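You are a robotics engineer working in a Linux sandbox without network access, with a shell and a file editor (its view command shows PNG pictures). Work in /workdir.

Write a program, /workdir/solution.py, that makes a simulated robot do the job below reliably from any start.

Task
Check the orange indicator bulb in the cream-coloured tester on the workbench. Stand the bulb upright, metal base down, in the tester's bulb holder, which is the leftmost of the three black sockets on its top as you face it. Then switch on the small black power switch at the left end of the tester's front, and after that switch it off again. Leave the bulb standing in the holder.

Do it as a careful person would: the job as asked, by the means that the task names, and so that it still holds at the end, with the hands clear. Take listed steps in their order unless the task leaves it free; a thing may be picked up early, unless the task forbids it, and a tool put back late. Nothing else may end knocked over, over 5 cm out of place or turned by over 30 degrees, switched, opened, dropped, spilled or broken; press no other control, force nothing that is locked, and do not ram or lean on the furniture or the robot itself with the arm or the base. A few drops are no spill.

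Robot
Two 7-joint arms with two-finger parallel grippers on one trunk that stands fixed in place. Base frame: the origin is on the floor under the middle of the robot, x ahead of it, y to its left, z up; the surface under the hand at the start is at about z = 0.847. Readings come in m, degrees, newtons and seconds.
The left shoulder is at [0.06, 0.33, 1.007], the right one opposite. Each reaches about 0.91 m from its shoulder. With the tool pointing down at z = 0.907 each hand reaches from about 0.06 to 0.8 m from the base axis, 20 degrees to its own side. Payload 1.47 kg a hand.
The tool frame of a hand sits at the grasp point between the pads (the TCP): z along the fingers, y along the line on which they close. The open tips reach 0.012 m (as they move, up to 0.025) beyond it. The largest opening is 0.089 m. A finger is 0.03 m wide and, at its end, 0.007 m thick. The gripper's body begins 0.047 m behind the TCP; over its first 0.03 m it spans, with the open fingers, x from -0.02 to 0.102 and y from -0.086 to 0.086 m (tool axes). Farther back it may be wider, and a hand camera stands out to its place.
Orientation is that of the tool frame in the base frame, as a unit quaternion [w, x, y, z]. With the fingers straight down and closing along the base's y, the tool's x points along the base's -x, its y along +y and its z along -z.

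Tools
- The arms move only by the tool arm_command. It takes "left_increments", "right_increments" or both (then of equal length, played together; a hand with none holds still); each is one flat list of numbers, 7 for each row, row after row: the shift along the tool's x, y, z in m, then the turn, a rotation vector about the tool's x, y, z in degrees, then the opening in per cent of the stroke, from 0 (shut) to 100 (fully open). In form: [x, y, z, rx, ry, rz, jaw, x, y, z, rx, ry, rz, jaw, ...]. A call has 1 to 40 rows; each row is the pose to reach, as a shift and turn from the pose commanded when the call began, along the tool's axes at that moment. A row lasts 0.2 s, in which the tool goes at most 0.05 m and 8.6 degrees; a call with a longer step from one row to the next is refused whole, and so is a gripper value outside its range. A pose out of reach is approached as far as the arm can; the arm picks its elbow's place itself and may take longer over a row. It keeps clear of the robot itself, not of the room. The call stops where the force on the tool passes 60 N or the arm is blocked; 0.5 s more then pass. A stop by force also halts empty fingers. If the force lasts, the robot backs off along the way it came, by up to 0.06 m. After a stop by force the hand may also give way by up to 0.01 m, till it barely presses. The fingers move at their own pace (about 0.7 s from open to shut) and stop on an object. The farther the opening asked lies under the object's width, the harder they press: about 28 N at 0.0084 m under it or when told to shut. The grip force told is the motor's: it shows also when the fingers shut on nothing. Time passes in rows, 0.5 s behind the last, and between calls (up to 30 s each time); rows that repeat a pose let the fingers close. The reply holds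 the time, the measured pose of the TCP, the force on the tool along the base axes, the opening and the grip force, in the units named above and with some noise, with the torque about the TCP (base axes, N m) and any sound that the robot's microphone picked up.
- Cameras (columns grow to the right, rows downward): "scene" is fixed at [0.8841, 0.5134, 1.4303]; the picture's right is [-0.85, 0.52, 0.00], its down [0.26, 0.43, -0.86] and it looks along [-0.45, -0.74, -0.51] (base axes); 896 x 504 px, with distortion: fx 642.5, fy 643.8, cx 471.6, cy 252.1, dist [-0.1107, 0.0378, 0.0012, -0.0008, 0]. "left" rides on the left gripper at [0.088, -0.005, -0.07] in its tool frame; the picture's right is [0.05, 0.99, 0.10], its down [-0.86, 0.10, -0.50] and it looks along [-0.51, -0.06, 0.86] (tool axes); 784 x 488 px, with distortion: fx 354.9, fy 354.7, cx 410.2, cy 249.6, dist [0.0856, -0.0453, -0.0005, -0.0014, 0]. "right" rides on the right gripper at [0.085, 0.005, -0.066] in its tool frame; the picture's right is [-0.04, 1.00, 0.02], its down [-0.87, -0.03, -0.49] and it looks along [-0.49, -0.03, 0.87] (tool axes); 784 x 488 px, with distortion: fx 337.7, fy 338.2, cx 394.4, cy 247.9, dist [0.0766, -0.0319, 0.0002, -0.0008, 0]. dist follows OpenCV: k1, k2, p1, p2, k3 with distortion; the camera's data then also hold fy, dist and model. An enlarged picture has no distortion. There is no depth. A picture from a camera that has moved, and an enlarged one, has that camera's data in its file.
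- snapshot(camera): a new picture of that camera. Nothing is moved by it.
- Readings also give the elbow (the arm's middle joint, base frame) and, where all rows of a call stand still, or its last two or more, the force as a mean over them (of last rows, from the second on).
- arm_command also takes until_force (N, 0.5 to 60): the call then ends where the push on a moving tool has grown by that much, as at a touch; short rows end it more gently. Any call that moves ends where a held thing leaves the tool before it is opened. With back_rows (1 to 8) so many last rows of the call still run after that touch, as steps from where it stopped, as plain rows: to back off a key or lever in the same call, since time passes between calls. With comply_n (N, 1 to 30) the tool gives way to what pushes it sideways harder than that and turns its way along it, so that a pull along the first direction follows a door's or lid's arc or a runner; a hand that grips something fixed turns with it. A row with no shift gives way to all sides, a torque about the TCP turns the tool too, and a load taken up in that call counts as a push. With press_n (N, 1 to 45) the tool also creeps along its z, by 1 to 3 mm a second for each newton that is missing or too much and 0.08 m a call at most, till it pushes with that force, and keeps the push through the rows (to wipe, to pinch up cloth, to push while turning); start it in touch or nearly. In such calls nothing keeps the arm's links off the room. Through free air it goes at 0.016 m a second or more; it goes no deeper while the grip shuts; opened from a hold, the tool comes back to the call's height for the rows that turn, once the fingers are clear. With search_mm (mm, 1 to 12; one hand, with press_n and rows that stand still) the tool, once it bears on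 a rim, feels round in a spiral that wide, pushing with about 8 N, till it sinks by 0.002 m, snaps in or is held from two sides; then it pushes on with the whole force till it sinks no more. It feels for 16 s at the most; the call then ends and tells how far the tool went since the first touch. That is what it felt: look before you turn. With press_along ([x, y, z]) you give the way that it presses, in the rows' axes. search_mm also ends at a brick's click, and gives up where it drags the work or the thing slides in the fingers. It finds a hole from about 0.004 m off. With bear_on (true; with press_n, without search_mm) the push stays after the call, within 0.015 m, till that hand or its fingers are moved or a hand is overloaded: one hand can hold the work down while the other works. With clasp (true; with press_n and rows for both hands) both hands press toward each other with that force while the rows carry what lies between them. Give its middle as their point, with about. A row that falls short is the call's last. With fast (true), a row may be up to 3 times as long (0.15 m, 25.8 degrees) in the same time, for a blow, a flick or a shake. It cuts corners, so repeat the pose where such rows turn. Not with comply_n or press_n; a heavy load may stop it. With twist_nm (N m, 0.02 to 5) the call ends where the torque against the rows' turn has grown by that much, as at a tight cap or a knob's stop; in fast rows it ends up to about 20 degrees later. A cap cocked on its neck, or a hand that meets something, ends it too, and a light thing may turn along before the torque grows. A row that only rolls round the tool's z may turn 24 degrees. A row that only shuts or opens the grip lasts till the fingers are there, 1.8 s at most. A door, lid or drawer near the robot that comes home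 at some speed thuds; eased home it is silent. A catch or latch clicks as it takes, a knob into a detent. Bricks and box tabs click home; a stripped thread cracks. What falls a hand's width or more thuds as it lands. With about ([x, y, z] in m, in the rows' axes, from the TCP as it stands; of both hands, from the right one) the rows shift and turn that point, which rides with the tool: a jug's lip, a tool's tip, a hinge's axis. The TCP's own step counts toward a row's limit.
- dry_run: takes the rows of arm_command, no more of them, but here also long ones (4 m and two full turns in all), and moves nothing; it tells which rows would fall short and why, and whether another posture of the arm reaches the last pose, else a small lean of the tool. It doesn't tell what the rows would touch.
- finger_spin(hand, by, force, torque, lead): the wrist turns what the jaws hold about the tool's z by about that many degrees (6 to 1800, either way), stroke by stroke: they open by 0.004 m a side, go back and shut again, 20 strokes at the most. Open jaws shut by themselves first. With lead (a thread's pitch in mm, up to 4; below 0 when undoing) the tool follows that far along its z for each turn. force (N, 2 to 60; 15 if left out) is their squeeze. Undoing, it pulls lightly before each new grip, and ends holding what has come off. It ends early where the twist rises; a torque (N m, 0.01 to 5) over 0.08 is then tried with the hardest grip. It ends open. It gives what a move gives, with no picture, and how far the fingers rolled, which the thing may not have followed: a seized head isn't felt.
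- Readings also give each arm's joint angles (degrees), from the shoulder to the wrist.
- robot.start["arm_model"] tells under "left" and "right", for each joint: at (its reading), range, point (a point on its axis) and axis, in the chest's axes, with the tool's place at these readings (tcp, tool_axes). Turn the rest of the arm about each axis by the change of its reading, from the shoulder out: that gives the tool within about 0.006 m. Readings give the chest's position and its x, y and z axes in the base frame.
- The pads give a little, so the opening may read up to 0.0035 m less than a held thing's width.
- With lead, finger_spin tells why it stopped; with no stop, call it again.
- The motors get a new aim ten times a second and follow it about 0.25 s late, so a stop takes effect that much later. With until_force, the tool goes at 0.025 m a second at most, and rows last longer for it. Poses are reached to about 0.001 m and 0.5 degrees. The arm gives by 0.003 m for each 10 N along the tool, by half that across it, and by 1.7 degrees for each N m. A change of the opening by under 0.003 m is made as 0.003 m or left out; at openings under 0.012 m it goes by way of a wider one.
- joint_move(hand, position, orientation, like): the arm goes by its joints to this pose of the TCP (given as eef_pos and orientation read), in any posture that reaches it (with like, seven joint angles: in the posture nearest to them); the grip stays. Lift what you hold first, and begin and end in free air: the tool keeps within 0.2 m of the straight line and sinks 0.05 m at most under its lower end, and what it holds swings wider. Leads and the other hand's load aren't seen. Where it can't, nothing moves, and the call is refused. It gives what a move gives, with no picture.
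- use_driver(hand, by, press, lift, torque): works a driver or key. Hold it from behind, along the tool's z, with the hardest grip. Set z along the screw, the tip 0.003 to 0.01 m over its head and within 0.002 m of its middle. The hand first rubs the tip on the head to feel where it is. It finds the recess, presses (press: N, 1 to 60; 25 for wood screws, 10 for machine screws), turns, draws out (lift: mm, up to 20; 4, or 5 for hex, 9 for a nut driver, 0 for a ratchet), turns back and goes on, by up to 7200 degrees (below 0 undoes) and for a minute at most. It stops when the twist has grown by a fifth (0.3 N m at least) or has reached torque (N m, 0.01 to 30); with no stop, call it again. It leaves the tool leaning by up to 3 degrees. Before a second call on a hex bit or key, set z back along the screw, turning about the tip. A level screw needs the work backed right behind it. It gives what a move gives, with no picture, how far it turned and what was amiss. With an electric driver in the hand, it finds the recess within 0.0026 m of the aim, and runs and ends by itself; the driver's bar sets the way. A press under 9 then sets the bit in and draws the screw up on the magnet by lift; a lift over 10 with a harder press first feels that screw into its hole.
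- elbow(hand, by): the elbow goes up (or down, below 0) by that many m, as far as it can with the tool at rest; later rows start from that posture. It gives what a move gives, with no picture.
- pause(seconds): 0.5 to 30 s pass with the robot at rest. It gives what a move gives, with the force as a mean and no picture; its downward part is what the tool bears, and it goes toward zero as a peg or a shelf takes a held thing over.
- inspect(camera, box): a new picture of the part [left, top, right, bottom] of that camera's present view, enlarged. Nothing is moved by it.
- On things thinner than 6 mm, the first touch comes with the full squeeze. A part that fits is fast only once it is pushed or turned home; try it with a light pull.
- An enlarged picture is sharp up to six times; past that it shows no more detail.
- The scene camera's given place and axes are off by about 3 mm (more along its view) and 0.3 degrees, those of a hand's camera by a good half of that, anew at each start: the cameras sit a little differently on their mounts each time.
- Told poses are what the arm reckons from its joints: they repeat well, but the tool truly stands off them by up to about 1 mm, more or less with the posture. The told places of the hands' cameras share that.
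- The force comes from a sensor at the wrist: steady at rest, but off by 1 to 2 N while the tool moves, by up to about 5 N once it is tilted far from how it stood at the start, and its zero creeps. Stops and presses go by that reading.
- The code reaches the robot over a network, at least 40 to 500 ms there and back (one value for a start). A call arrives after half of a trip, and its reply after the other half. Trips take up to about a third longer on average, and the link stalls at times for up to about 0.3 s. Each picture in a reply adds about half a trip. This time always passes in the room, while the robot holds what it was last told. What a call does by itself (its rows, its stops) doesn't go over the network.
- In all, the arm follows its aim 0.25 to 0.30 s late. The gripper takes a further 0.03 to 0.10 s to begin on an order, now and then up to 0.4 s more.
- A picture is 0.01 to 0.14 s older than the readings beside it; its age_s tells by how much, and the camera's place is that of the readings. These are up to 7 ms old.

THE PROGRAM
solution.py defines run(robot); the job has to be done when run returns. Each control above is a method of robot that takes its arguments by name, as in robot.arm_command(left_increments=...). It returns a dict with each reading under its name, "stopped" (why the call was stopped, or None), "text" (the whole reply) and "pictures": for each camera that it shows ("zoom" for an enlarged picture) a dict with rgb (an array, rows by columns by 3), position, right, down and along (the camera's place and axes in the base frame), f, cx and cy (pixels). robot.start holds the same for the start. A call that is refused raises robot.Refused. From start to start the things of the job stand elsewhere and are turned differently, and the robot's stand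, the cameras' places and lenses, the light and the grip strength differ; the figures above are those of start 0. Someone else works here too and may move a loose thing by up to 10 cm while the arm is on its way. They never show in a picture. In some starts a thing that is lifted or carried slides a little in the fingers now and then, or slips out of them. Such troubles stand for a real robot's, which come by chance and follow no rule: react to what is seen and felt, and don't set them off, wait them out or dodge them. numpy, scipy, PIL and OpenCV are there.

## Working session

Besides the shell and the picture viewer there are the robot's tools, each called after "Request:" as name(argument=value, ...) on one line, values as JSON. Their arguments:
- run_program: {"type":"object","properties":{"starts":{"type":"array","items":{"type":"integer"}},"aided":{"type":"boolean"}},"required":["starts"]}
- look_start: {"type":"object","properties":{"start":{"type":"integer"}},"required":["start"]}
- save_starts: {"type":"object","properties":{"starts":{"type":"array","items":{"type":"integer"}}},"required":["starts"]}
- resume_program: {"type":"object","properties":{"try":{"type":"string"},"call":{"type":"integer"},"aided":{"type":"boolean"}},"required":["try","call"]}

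Start 0 reads:
t: 0.0
left_eef_pos: [0.3685, 0.1323, 1.1363]
left_orientation: [0.0, 0.0, 1.0, 0.0]
left_wrist_force: [0.0, 0.0, 0.0]
left_moment: [0.0, 0.0, 0.0]
left_gripper_width: 0.0887
left_grasp_force: 0.0
left_joint angles: [57.5, -21.4, -19.0, 109.0, -6.9, 91.4, -140.5]
left_elbow: [0.042, 0.3901, 1.2981]
right_eef_pos: [0.3621, -0.1493, 1.1697]
right_orientation: [0.0, 0.0, 1.0, 0.0]
right_wrist_force: [0.0, 0.0, 0.0]
right_moment: [0.0, 0.0, 0.0]
right_gripper_width: 0.0887
right_grasp_force: 0.0
right_joint angles: [59.6, -22.8, -20.7, 103.9, -7.9, 97.4, -140.7]
right_elbow: [0.0409, -0.3981, 1.2959]
chest position: [-0.0, -0.0001, 1.007]
chest axes: [[1.0, -0.0003, 0.0], [0.0003, 1.0, 0.0], [0.0, 0.0, 1.0]]
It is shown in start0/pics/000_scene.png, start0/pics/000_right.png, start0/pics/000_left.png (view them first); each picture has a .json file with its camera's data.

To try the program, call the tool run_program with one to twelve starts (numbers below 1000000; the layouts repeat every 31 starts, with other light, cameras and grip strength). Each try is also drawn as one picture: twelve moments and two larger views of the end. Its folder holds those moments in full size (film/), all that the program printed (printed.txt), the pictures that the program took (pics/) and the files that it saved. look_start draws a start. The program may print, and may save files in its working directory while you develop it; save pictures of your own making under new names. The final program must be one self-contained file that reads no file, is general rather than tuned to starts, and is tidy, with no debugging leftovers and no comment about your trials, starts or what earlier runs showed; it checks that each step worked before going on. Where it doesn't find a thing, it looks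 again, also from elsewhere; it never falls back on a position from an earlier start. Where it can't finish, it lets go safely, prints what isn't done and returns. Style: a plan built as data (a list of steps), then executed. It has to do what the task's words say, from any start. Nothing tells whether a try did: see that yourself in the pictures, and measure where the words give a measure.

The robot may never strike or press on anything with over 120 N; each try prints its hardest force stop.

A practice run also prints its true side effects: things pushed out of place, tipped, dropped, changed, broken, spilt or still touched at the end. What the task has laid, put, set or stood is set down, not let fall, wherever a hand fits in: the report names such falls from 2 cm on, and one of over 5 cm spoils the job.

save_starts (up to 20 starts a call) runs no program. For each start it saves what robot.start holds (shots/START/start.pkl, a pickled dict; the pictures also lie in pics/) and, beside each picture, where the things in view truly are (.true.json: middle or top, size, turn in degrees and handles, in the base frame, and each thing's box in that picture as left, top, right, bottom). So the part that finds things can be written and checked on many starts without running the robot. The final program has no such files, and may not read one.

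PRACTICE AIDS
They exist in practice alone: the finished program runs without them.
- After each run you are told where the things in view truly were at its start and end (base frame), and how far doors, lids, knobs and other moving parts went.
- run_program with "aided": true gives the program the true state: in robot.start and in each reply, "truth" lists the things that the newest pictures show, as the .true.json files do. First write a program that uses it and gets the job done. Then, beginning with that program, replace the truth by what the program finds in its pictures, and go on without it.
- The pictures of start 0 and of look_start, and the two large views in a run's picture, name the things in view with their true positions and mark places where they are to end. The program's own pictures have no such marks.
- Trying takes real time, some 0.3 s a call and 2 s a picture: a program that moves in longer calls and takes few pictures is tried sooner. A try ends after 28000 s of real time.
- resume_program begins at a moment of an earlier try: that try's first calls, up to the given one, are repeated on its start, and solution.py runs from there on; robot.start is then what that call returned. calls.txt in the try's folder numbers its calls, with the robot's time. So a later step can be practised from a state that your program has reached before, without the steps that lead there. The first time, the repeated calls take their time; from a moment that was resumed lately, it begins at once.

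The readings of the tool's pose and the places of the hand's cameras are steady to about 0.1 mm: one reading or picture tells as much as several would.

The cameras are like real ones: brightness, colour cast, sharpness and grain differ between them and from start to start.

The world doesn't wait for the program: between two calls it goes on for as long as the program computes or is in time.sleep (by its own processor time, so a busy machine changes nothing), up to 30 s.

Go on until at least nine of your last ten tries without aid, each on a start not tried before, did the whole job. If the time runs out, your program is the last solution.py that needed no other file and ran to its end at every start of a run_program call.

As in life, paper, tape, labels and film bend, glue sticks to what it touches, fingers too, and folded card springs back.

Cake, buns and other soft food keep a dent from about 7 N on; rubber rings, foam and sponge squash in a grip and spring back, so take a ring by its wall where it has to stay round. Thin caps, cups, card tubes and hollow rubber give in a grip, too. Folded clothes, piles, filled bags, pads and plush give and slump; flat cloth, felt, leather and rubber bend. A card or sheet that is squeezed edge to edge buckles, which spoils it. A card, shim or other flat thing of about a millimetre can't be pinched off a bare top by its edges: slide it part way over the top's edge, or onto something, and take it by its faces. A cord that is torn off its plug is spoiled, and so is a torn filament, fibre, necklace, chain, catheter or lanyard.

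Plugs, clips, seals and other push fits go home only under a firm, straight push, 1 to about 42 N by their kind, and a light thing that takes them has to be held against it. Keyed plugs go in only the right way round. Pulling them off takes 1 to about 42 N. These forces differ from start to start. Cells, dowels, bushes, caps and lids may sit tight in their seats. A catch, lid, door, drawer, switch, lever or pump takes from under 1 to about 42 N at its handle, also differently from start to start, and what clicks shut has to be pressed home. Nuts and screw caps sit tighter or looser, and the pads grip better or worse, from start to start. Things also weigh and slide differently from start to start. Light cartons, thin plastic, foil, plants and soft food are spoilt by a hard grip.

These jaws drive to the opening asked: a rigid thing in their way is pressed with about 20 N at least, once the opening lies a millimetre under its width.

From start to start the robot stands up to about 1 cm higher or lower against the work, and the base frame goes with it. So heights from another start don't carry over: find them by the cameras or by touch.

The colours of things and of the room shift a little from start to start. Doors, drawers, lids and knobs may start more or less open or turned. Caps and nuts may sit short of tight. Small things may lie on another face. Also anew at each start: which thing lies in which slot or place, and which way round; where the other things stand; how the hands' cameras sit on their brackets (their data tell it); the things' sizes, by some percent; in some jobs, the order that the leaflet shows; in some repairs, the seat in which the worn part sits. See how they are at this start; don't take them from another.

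```bash
cd /workdir && ls -laR . | head -50 && cat start0/pics/*.json
```

```text
.:
total 16
drwxr-xr-x  4 agent agent 4096 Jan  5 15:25 .
drwxr-xr-x 22 root  root  4096 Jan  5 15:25 ..
drwxr-xr-x  2 agent agent 4096 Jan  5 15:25 pics
drwxr-xr-x  3 agent agent 4096 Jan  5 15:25 start0

./pics:
total 8
drwxr-xr-x 2 agent agent 4096 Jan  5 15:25 .
drwxr-xr-x 4 agent agent 4096 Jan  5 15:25 ..

./start0:
total 12
drwxr-xr-x 3 agent agent 4096 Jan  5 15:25 .
drwxr-xr-x 4 agent agent 4096 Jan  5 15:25 ..
drwxr-xr-x 2 agent agent 4096 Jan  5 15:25 pics

./start0/pics:
total 1724
drwxr-xr-x 2 agent agent   4096 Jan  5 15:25 .
drwxr-xr-x 3 agent agent   4096 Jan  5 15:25 ..
-rw-r--r-- 1 agent agent    279 Jan  1  1970 000_left.json
-rw-r--r-- 1 agent agent 573110 Jan  1  1970 000_left.png
-rw-r--r-- 1 agent agent    279 Jan  1  1970 000_right.json
-rw-r--r-- 1 agent agent 533349 Jan  1  1970 000_right.png
-rw-r--r-- 1 agent agent    276 Jan  1  1970 000_scene.json
-rw-r--r-- 1 agent agent 633104 Jan  1  1970 000_scene.png
{"position": [0.2804, 0.1277, 1.2068], "right": [-0.0505, 0.9934, -0.1029], "down": [0.8593, 0.0957, 0.5024], "along": [0.5089, -0.063, -0.8585], "f": 354.9, "cx": 410.2, "cy": 249.6, "fy": 354.7, "dist": [0.0856, -0.0453, -0.0005, -0.0014, 0], "model": "radial", "age_s": 0.026}{"position": [0.278, -0.1448, 1.2357], "right": [0.0397, 0.9991, -0.0159], "down": [0.8715, -0.0268, 0.4895], "along": [0.4887, -0.0332, -0.8719], "f": 337.7, "cx": 394.4, "cy": 247.9, "fy": 338.2, "dist": [0.0766, -0.0319, 0.0002, -0.0008, 0], "model": "radial", "age_s": 0.026}{"position": [0.8841, 0.5134, 1.4303], "right": [-0.8523, 0.5231, 0.0], "down": [0.2642, 0.4305, -0.863], "along": [-0.4514, -0.7356, -0.5051], "f": 642.5, "cx": 471.6, "cy": 252.1, "fy": 643.8, "dist": [-0.1107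, 0.0378, 0.0012, -0.0008, 0], "model": "radial", "age_s": 0.045}
```

View /workdir/start0/pics/000_scene.png

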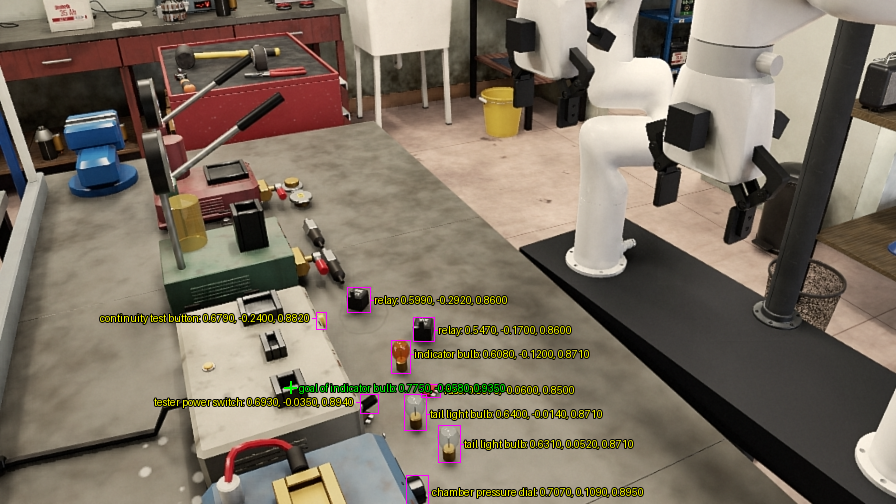

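View /workdir/start0/pics/000_right.png

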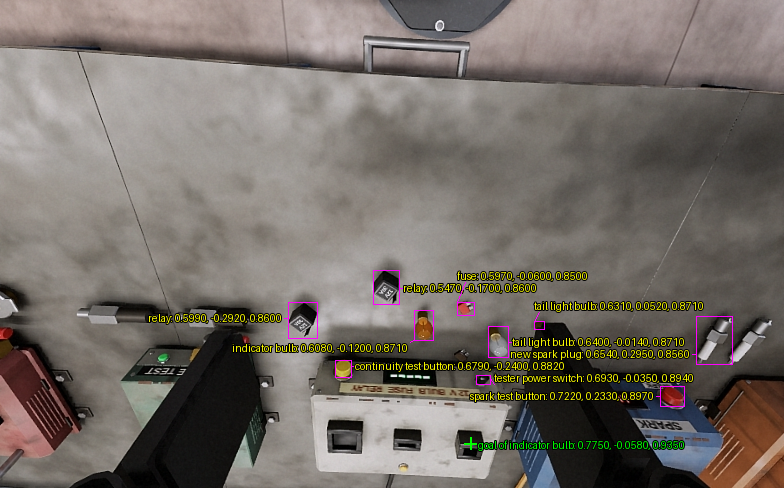

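View /workdir/start0/pics/000_left.png

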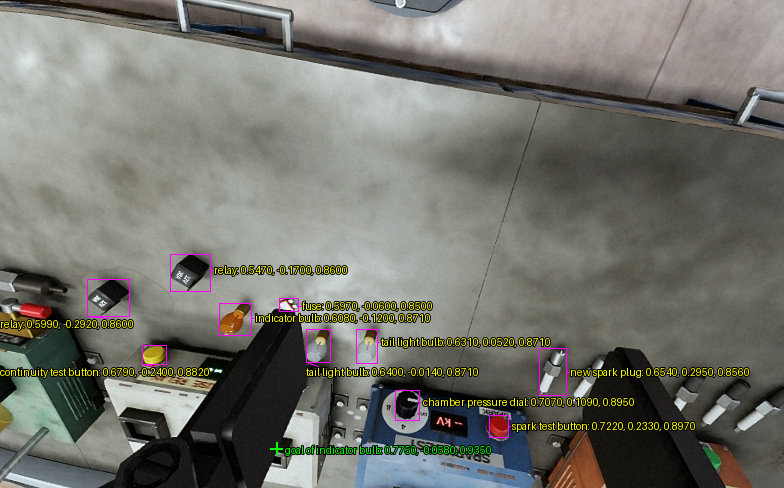

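Request:
save_starts(starts=[0,1,2,3,4,5,6,7,8,9,10,11,12,13,14,15])

```text
shots/0: start.pkl, pics/000_scene.true.json, pics/000_right.true.json, pics/000_left.true.json
shots/1: start.pkl, pics/000_scene.true.json, pics/000_right.true.json, pics/000_left.true.json
shots/2: start.pkl, pics/000_scene.true.json, pics/000_right.true.json, pics/000_left.true.json
shots/3: start.pkl, pics/000_scene.true.json, pics/000_right.true.json, pics/000_left.true.json
shots/4: start.pkl, pics/000_scene.true.json, pics/000_right.true.json, pics/000_left.true.json
shots/5: start.pkl, pics/000_scene.true.json, pics/000_right.true.json, pics/000_left.true.json
shots/6: start.pkl, pics/000_scene.true.json, pics/000_right.true.json, pics/000_left.true.json
shots/7: start.pkl, pics/000_scene.true.json, pics/000_right.true.json, pics/000_left.true.json
shots/8: start.pkl, pics/000_scene.true.json, pics/000_right.true.json, pics/000_left.true.json
shots/9: start.pkl, pics/000_scene.true.json, pics/000_right.true.json, pics/000_left.true.json
shots/10: start.pkl, pics/000_scene.true.json, pics/000_right.true.json, pics/000_left.true.json
shots/11: start.pkl, pics/000_scene.true.json, pics/000_right.true.json, pics/000_left.true.json
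shots/12: start.pkl, pics/000_scene.true.json, pics/000_right.true.json, pics/000_left.true.json
shots/13: start.pkl, pics/000_scene.true.json, pics/000_right.true.json, pics/000_left.true.json
shots/14: start.pkl, pics/000_scene.true.json, pics/000_right.true.json, pics/000_left.true.json
shots/15: start.pkl, pics/000_scene.true.json, pics/000_right.true.json, pics/000_left.true.json
```

```bash
cd /workdir && ls shots/0/pics && cat shots/0/pics/000_scene.true.json && echo && cat shots/0/pics/000_right.true.json && python3 -c "
import pickle
d=pickle.load(open('shots/0/start.pkl','rb'))
for k,v in d.items():
    if k=='pictures':
        for c,p in v.items():
            print(c,{a:(b if a!='rgb' else (b.shape,b.dtype)) for a,b in p.items()})
    else: print(k,':',v)
"; nproc; python3 -V; python3 -c "import cv2,scipy,numpy;print(cv2.__version__,scipy.__version__,numpy.__version__)"
```

```text
000_left.json
000_left.png
000_left.true.json
000_right.json
000_right.png
000_right.true.json
000_scene.json
000_scene.png
000_scene.true.json
{"time_s": 0.0, "things": [{"name": "indicator bulb", "centre": [0.608, -0.12, 0.871], "size": [0.026, 0.026, 0.048], "yaw": 127.0, "tilt": 0, "foot_top_z": [0.847, 0.895], "box": [391, 340, 410, 373]}, {"name": "bulb holder", "top": [0.775, -0.058, 0.935], "size": [0.019, 0.019], "yaw": -95.0}, {"name": "tester power switch", "centre": [0.693, -0.035, 0.894], "handles": [[0.688, -0.035, 0.896]], "moves": "turns", "axis": [-0.09, -1.0, 0.0], "pivot": [0.707, -0.036, 0.887], "now": 0.0, "shut_open": [0.0, 50.0], "box": [360, 394, 378, 413]}, {"name": "relay", "centre": [0.547, -0.17, 0.86], "size": [0.027, 0.027, 0.027], "yaw": -37.0, "tilt": 0, "foot_top_z": [0.847, 0.874], "box": [413, 317, 434, 341]}, {"name": "tail light bulb", "centre":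 [0.631, 0.052, 0.871], "size": [0.026, 0.026, 0.048], "yaw": -54.0, "tilt": 0, "foot_top_z": [0.847, 0.895], "box": [438, 425, 460, 462]}, {"name": "tail light bulb", "centre": [0.64, -0.014, 0.871], "size": [0.026, 0.026, 0.048], "yaw": -141.0, "tilt": 0, "foot_top_z": [0.847, 0.895], "box": [404, 394, 426, 430]}, {"name": "fuse", "centre": [0.597, -0.06, 0.85], "size": [0.019, 0.006, 0.013], "yaw": 29.0, "tilt": 90, "foot_top_z": [0.847, 0.853], "box": [421, 384, 440, 397]}, {"name": "relay", "centre": [0.599, -0.292, 0.86], "size": [0.027, 0.027, 0.027], "yaw": -51.0, "tilt": 0, "foot_top_z": [0.847, 0.874], "box": [347, 287, 370, 312]}, {"name": "chamber pressure dial", "centre": [0.707, 0.109, 0.895], "handles": [[0.705, 0.109, 0.895]], "moves": "turns", "axis": [1.0, -0.09, 0.0], "pivot": [0.72, 0.108, 0.895], "now": 0.0, "shut_open": [0.0, 180.0], "box": [406, 475, 428, 505]}, {"name": "new spark plug", "centre": [0.654, 0.295, 0.856], "size": [0.074, 0.021, 0.018], "yaw": -3.0, "tilt": 0, "foot_top_z": [0.847, 0.865]}, {"name": "continuity test button", "centre": [0.679, -0.24, 0.882], "handles": [[0.673, -0.239, 0.882]], "moves": "slides", "axis": [1.0, -0.09, 0.0], "now": -0.0, "shut_open": [0.0, 0.006], "box": [316, 312, 326, 329]}, {"name": "spark test button", "centre": [0.722, 0.233, 0.897], "handles": [[0.716, 0.234, 0.897]], "moves": "slides", "axis": [1.0, -0.09, 0.0], "now": -0.0, "shut_open": [0.0, 0.006]}]}
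{"time_s": 0.0, "things": [{"name": "indicator bulb", "centre": [0.608, -0.12, 0.871], "size": [0.026, 0.026, 0.048], "yaw": 127.0, "tilt": 0, "foot_top_z": [0.847, 0.895], "box": [414, 310, 433, 340]}, {"name": "bulb holder", "top": [0.775, -0.058, 0.935], "size": [0.019, 0.019], "yaw": -95.0}, {"name": "tester power switch", "centre": [0.693, -0.035, 0.894], "handles": [[0.688, -0.035, 0.896]], "moves": "turns", "axis": [-0.09, -1.0, 0.0], "pivot": [0.707, -0.036, 0.887], "now": 0.0, "shut_open": [0.0, 50.0], "box": [476, 375, 490, 384]}, {"name": "relay", "centre": [0.547, -0.17, 0.86], "size": [0.027, 0.027, 0.027], "yaw": -37.0, "tilt": 0, "foot_top_z": [0.847, 0.874], "box": [373, 270, 399, 304]}, {"name": "tail light bulb", "centre": [0.631, 0.052, 0.871], "size": [0.026, 0.026, 0.048], "yaw": -54.0, "tilt": 0, "foot_top_z": [0.847, 0.895], "box": [534, 321, 544, 329]}, {"name": "tail light bulb", "centre": [0.64, -0.014, 0.871], "size": [0.026, 0.026, 0.048], "yaw": -141.0, "tilt": 0, "foot_top_z": [0.847, 0.895], "box": [488, 326, 508, 357]}, {"name": "fuse", "centre": [0.597, -0.06, 0.85], "size": [0.019, 0.006, 0.013], "yaw": 29.0, "tilt": 90, "foot_top_z": [0.847, 0.853], "box": [457, 302, 474, 315]}, {"name": "relay", "centre": [0.599, -0.292, 0.86], "size": [0.027, 0.027, 0.027], "yaw": -51.0, "tilt": 0, "foot_top_z": [0.847, 0.874], "box": [288, 302, 317, 338]}, {"name": "chamber pressure dial", "centre": [0.707, 0.109, 0.895], "handles": [[0.705, 0.109, 0.895]], "moves": "turns", "axis": [1.0, -0.09, 0.0], "pivot": [0.72, 0.108, 0.895], "now": 0.0, "shut_open": [0.0, 180.0]}, {"name": "new spark plug", "centre": [0.654, 0.295, 0.856], "size": [0.074, 0.021, 0.018], "yaw": -3.0, "tilt": 0, "foot_top_z": [0.847, 0.865], "box": [696, 316, 732, 364]}, {"name":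 "continuity test button", "centre": [0.679, -0.24, 0.882], "handles": [[0.673, -0.239, 0.882]], "moves": "slides", "axis": [1.0, -0.09, 0.0], "now": -0.0, "shut_open": [0.0, 0.006], "box": [335, 360, 351, 377]}, {"name": "spark test button", "centre": [0.722, 0.233, 0.897], "handles": [[0.716, 0.234, 0.897]], "moves": "slides", "axis": [1.0, -0.09, 0.0], "now": -0.0, "shut_open": [0.0, 0.006], "box": [660, 386, 684, 406]}]}stopped : None
text : t: 0.0
left_eef_pos: [0.3685, 0.1323, 1.1363]
left_orientation: [0.0, 0.0, 1.0, 0.0]
left_wrist_force: [0.0, 0.0, 0.0]
left_moment: [0.0, 0.0, 0.0]
left_gripper_width: 0.0887
left_grasp_force: 0.0
left_joint angles: [57.5, -21.4, -19.0, 109.0, -6.9, 91.4, -140.5]
left_elbow: [0.042, 0.3901, 1.2981]
right_eef_pos: [0.3621, -0.1493, 1.1697]
right_orientation: [0.0, 0.0, 1.0, 0.0]
right_wrist_force: [0.0, 0.0, 0.0]
right_moment: [0.0, 0.0, 0.0]
right_gripper_width: 0.0887
right_grasp_force: 0.0
right_joint angles: [59.6, -22.8, -20.7, 103.9, -7.9, 97.4, -140.7]
right_elbow: [0.0409, -0.3981, 1.2959]
chest position: [-0.0, -0.0001, 1.007]
chest axes: [[1.0, -0.0003, 0.0], [0.0003, 1.0, 0.0], [0.0, 0.0, 1.0]]
t : 0.0
left_eef_pos : [0.3685, 0.1323, 1.1363]
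left_orientation : [0.0, 0.0, 1.0, 0.0]
left_wrist_force : [0.0, 0.0, 0.0]
left_moment : [0.0, 0.0, 0.0]
left_gripper_width : 0.0887
left_grasp_force : 0.0
left_joint angles : [57.5, -21.4, -19.0, 109.0, -6.9, 91.4, -140.5]
left_elbow : [0.042, 0.3901, 1.2981]
right_eef_pos : [0.3621, -0.1493, 1.1697]
right_orientation : [0.0, 0.0, 1.0, 0.0]
right_wrist_force : [0.0, 0.0, 0.0]
right_moment : [0.0, 0.0, 0.0]
right_gripper_width : 0.0887
right_grasp_force : 0.0
right_joint angles : [59.6, -22.8, -20.7, 103.9, -7.9, 97.4, -140.7]
right_elbow : [0.0409, -0.3981, 1.2959]
chest position : [-0.0, -0.0001, 1.007]
chest axes : [[1.0, -0.0003, 0.0], [0.0003, 1.0, 0.0], [0.0, 0.0, 1.0]]
scene {'position': array([0.8841, 0.5134, 1.4303]), 'right': array([-0.8523,  0.5231,  0.    ]), 'down': array([ 0.2642,  0.4305, -0.863 ]), 'along': array([-0.4514, -0.7356, -0.5051]), 'f': 642.5, 'cx': 471.6, 'cy': 252.1, 'fy': 643.8, 'dist': array([-0.1107,  0.0378,  0.0012, -0.0008,  0.    ]), 'model': 'radial', 'age_s': 0.045, 'rgb': ((504, 896, 3), dtype('uint8'))}
right {'position': array([ 0.278 , -0.1448,  1.2357]), 'right': array([ 0.0397,  0.9991, -0.0159]), 'down': array([ 0.8715, -0.0268,  0.4895]), 'along': array([ 0.4887, -0.0332, -0.8719]), 'f': 337.7, 'cx': 394.4, 'cy': 247.9, 'fy': 338.2, 'dist': array([ 0.0766, -0.0319,  0.0002, -0.0008,  0.    ]), 'model': 'radial', 'age_s': 0.026, 'rgb': ((488, 784, 3), dtype('uint8'))}
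left {'position': array([0.2804, 0.1277, 1.2068]), 'right': array([-0.0505,  0.9934, -0.1029]), 'down': array([0.8593, 0.0957, 0.5024]), 'along': array([ 0.5089, -0.063 , -0.8585]), 'f': 354.9, 'cx': 410.2, 'cy': 249.6, 'fy': 354.7, 'dist': array([ 0.0856, -0.0453, -0.0005, -0.0014,  0.    ]), 'model': 'radial', 'age_s': 0.026, 'rgb': ((488, 784, 3), dtype('uint8'))}
arm_model : {'left': {'at': [57.46, -21.41, -18.96, 108.96, -6.87, 91.37, -140.47], 'range': [[-175.0, 175.0], [-116.0, 118.0], [-175.0, 175.0], [-3.0, 181.0], [-175.0, 175.0], [-95.0, 178.0], [-175.0, 175.0]], 'point': [[0.06, 0.33, 0.0], [0.06, 0.33, 0.0], [0.0025, 0.4202, 0.2728], [0.0417, 0.3904, 0.2909], [0.3101, 0.1806, 0.376], [0.3101, 0.1806, 0.376], [0.3688, 0.1322, 0.2791]], 'axis': [[0.0, 0.0, -1.0], [0.843, 0.5379, 0.0], [0.1964, -0.3077, -0.931], [0.6346, 0.7637, -0.1186], [-0.7707, 0.6367, -0.024], [0.6369, 0.771, 0.001], [-0.0007, -0.0007, 1.0]], 'slides': [False, False, False, False, False, False, False], 'tcp': [0.3689, 0.1323, 0.1293], 'tool_axes': [[-1.0, 0.0005, -0.0007], [0.0005, 1.0, 0.0007], [0.0007, 0.0007, -1.0]]}, 'right': {'at': [59.56, -22.75, -20.7, 103.93, -7.91, 97.42, -140.65], 'range': [[-175.0, 175.0], [-116.0, 118.0], [-175.0, 175.0], [-3.0, 181.0], [-175.0, 175.0], [-95.0, 178.0], [-175.0, 175.0]], 'point': [[0.06, -0.33, 0.0], [0.06, -0.33, 0.0], [0.0026, -0.4277, 0.2702], [0.0415, -0.398, 0.2892], [0.3034, -0.1974, 0.4096], [0.3034, -0.1974, 0.4096], [0.3622, -0.1492, 0.3126]], 'axis': [[0.0, 0.0, 1.0], [-0.8622, 0.5066, 0.0], [-0.1959, -0.3334, 0.9222], [-0.6414, 0.7549, 0.1367], [0.7671, 0.6284, 0.1292], [-0.6337, 0.7736, 0.0002], [0.0, 0.0002, -1.0]], 'slides': [False, False, False, False, False, False, False], 'tcp': [0.3622, -0.1492, 0.1628], 'tool_axes': [[-1.0, 0.0004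, 0.0], [0.0004, 1.0, 0.0002], [0.0, 0.0002, -1.0]]}}
2
Python 3.13.15
4.12.0 1.16.1 2.3.5
```

```bash
cd /workdir && cat > tab.py <<'E'
import json,glob,pickle,sys,os
import numpy as np
def truth(s):
    T={}
    allt=[]
    for c in ['scene','right','left']:
        for t in json.load(open(f'shots/{s}/pics/000_{c}.true.json'))['things']:
            T.setdefault(t['name'],t)
    return T
if __name__=='__main__':
  for s in sorted(int(x) for x in os.listdir('shots')):
    T=truth(s)
    d=pickle.load(open(f'shots/{s}/start.pkl','rb'))
    b=T.get('indicator bulb',{});h=T.get('bulb holder',{});w=T.get('tester power switch',{});c=T.get('continuity test button',{})
    print(s,'B',b.get('centre'),b.get('size'),b.get('tilt'),b.get('foot_top_z'),'H',h.get('top'),h.get('size'),h.get('yaw'),'S',w.get('handles'),w.get('pivot'),w.get('axis'),w.get('now'),w.get('shut_open'),'C',c.get('handles'))
    print('     ',d['left_eef_pos'],d['right_eef_pos'],d['pictures']['scene']['position'],d['pictures']['scene']['along'])
E
python3 tab.py
python3 -c "
from PIL import Image
for c in ['scene','right','left']:
  for k in range(2):
    ims=[Image.open(f'shots/{s}/pics/000_{c}.png') for s in range(k*8,k*8+8)]
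    w,h=ims[0].size
    M=Image.new('RGB',(w*2,h*4))
    for i,im in enumerate(ims): M.paste(im,((i%2)*w,(i//2)*h))
    M.save(f'pics/m_{c}{k}.png')
"
```

```text
0 B [0.608, -0.12, 0.871] [0.026, 0.026, 0.048] 0 [0.847, 0.895] H [0.775, -0.058, 0.935] [0.019, 0.019] -95.0 S [[0.688, -0.035, 0.896]] [0.707, -0.036, 0.887] [-0.09, -1.0, 0.0] 0.0 [0.0, 50.0] C [[0.673, -0.239, 0.882]]
      [0.3685, 0.1323, 1.1363] [0.3621, -0.1493, 1.1697] [0.8841 0.5134 1.4303] [-0.4514 -0.7356 -0.5051]
1 B [0.507, -0.121, 0.866] [0.026, 0.026, 0.048] 0 [0.842, 0.89] H [0.745, 0.084, 0.93] [0.019, 0.019] -94.0 S [[0.658, 0.106, 0.891]] [0.677, 0.104, 0.882] [-0.07, -1.0, 0.0] 0.0 [0.0, 50.0] C [[0.647, -0.099, 0.877]]
      [0.3513, 0.1733, 1.2184] [0.3757, -0.1104, 1.1197] [0.7268 0.3979 1.6595] [-0.3036 -0.5069 -0.8067]
2 B [0.684, 0.027, 0.872] [0.026, 0.026, 0.048] 0 [0.848, 0.896] H [0.789, 0.125, 0.936] [0.019, 0.019] -88.0 S [[0.7, 0.137, 0.897]] [0.719, 0.138, 0.888] [0.03, -1.0, 0.0] 0.0 [0.0, 50.0] C None
      [0.3441, 0.1865, 1.2087] [0.3864, -0.0629, 1.2162] [ 0.7586 -0.5028  1.5038] [-0.2561  0.7738 -0.5793]
3 B [0.472, -0.206, 0.871] [0.026, 0.026, 0.048] 0 [0.847, 0.895] H [0.741, -0.104, 0.935] [0.019, 0.019] -87.0 S [[0.652, -0.093, 0.896]] [0.671, -0.092, 0.887] [0.04, -1.0, 0.0] 0.0 [0.0, 50.0] C [[0.665, -0.297, 0.882]]
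      [0.3817, 0.0863, 1.1543] [0.3353, -0.202, 1.145] [0.9046 0.522  1.9043] [-0.352  -0.5618 -0.7486]
4 B [0.343, -0.376, 0.879] [0.026, 0.026, 0.048] 0 [0.855, 0.903] H [0.694, -0.086, 0.943] [0.019, 0.019] -92.0 S [[0.605, -0.068, 0.904]] [0.624, -0.068, 0.895] [-0.04, -1.0, 0.0] 0.0 [0.0, 50.0] C None
      [0.3914, 0.0106, 1.1782] [0.283, -0.2697, 1.2072] [ 0.7809 -0.6812  1.5843] [-0.4301  0.6237 -0.6527]
5 B [0.338, -0.332, 0.871] [0.026, 0.026, 0.048] 0 [0.847, 0.895] H [0.712, -0.174, 0.936] [0.019, 0.019] -97.0 S [[0.625, -0.149, 0.896]] [0.644, -0.151, 0.888] [-0.12, -0.99, 0.0] 0.0 [0.0, 50.0] C [[0.605, -0.353, 0.883]]
      [0.3911, -0.0172, 1.1298] [0.3087, -0.2406, 1.1747] [ 0.6168 -0.7759  1.5536] [-0.2254  0.7297 -0.6455]
6 B [0.288, -0.115, 0.874] [0.026, 0.026, 0.048] 0 [0.85, 0.898] H [0.714, 0.074, 0.938] [0.019, 0.019] -91.0 S [[0.626, 0.09, 0.899]] [0.645, 0.09, 0.89] [-0.01, -1.0, 0.0] 0.0 [0.0, 50.0] C [[0.627, -0.115, 0.885]]
      [0.3481, 0.1781, 1.2137] [0.3684, -0.1332, 1.14] [ 0.7533 -0.5147  1.5761] [-0.4281  0.6601 -0.6172]
7 B [0.408, -0.184, 0.864] [0.026, 0.026, 0.048] 0 [0.84, 0.888] H [0.789, 0.138, 0.928] [0.019, 0.019] -86.0 S [[0.699, 0.147, 0.889]] [0.718, 0.148, 0.881] [0.07, -1.0, 0.0] 0.0 [0.0, 50.0] C None
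      [0.3554, 0.1659, 1.1971] [0.3678, -0.1347, 1.1653] [ 0.7612 -0.4737  1.6872] [-0.3419  0.5769 -0.7418]
8 B [0.615, -0.021, 0.865] [0.026, 0.026, 0.048] 0 [0.841, 0.889] H [0.762, 0.05, 0.929] [0.019, 0.019] -83.0 S [[0.672, 0.054, 0.89]] [0.69, 0.056, 0.881] [0.12, -0.99, 0.0] 0.0 [0.0, 50.0] C [[0.7, -0.149, 0.876]]
      [0.3436, 0.1874, 1.2021] [0.3776, -0.1027, 1.1411] [ 0.9843 -0.2599  1.5378] [-0.6209  0.41   -0.6681]
9 B [0.272, -0.261, 0.869] [0.026, 0.026, 0.048] 0 [0.845, 0.893] H [0.736, -0.054, 0.933] [0.019, 0.019] -92.0 S [[0.647, -0.035, 0.894]] [0.666, -0.036, 0.885] [-0.04, -1.0, 0.0] 0.0 [0.0, 50.0] C None
      [0.3785, 0.1001, 1.1382] [0.3254, -0.2175, 1.2183] [ 0.9445 -0.0171  1.682 ] [-0.6062 -0.0559 -0.7934]
10 B [0.422, -0.151, 0.874] [0.026, 0.026, 0.048] 0 [0.85, 0.898] H [0.826, 0.096, 0.938] [0.019, 0.019] -93.0 S [[0.738, 0.116, 0.899]] [0.757, 0.115, 0.89] [-0.06, -1.0, 0.0] 0.0 [0.0, 50.0] C None
      [0.361, 0.1519, 1.226] [0.3802, -0.0938, 1.1758] [0.7035 0.6206 1.558 ] [-0.1559 -0.7623 -0.6282]
11 B [0.527, -0.22, 0.869] [0.026, 0.026, 0.048] 0 [0.845, 0.893] H [0.727, 0.005, 0.933] [0.019, 0.019] -89.0 S [[0.638, 0.018, 0.894]] [0.657, 0.019, 0.885] [0.01, -1.0, 0.0] 0.0 [0.0, 50.0] C [[0.645, -0.186, 0.88]]
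      [0.3733, 0.1165, 1.1935] [0.3401, -0.1945, 1.188] [ 0.8914 -0.925   1.5945] [-0.36    0.7815 -0.5095]
12 B [0.428, -0.146, 0.865] [0.026, 0.026, 0.048] 0 [0.841, 0.889] H [0.717, 0.033, 0.929] [0.019, 0.019] -86.0 S [[0.627, 0.042, 0.89]] [0.646, 0.043, 0.881] [0.07, -1.0, 0.0] 0.0 [0.0, 50.0] C [[0.645, -0.162, 0.876]]
      [0.3515, 0.1735, 1.1181] [0.3706, -0.1267, 1.1769] [0.7666 0.423  1.6199] [-0.3682 -0.5703 -0.7343]
13 B [0.4, -0.094, 0.877] [0.026, 0.026, 0.048] 0 [0.853, 0.901] H [0.746, 0.002, 0.941] [0.019, 0.019] -87.0 S [[0.656, 0.012, 0.902]] [0.675, 0.013, 0.893] [0.05, -1.0, 0.0] 0.0 [0.0, 50.0] C [[0.671, -0.192, 0.888]]
      [0.3642, 0.1429, 1.18] [0.3571, -0.1616, 1.1635] [ 0.6214 -0.5077  1.6528] [-0.2005  0.6548 -0.7287]
14 B [0.471, -0.153, 0.866] [0.026, 0.026, 0.048] 0 [0.842, 0.89] H [0.729, 0.001, 0.93] [0.019, 0.019] -85.0 S [[0.64, 0.008, 0.891]] [0.658, 0.01, 0.882] [0.08, -1.0, 0.0] 0.0 [0.0, 50.0] C None
      [0.3555, 0.164, 1.1812] [0.3526, -0.1709, 1.2204] [1.0181 0.5034 1.8801] [-0.4965 -0.4608 -0.7356]
15 B [0.502, 0.0, 0.883] [0.026, 0.026, 0.048] 0 [0.859, 0.907] H [0.794, 0.019, 0.947] [0.019, 0.019] -95.0 S [[0.707, 0.041, 0.908]] [0.726, 0.04, 0.899] [-0.08, -1.0, 0.0] 0.0 [0.0, 50.0] C None
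      [0.364, 0.1456, 1.194] [0.3777, -0.1033, 1.2037] [ 0.7158 -0.6221  1.4703] [-0.1893  0.8438 -0.5022]
```

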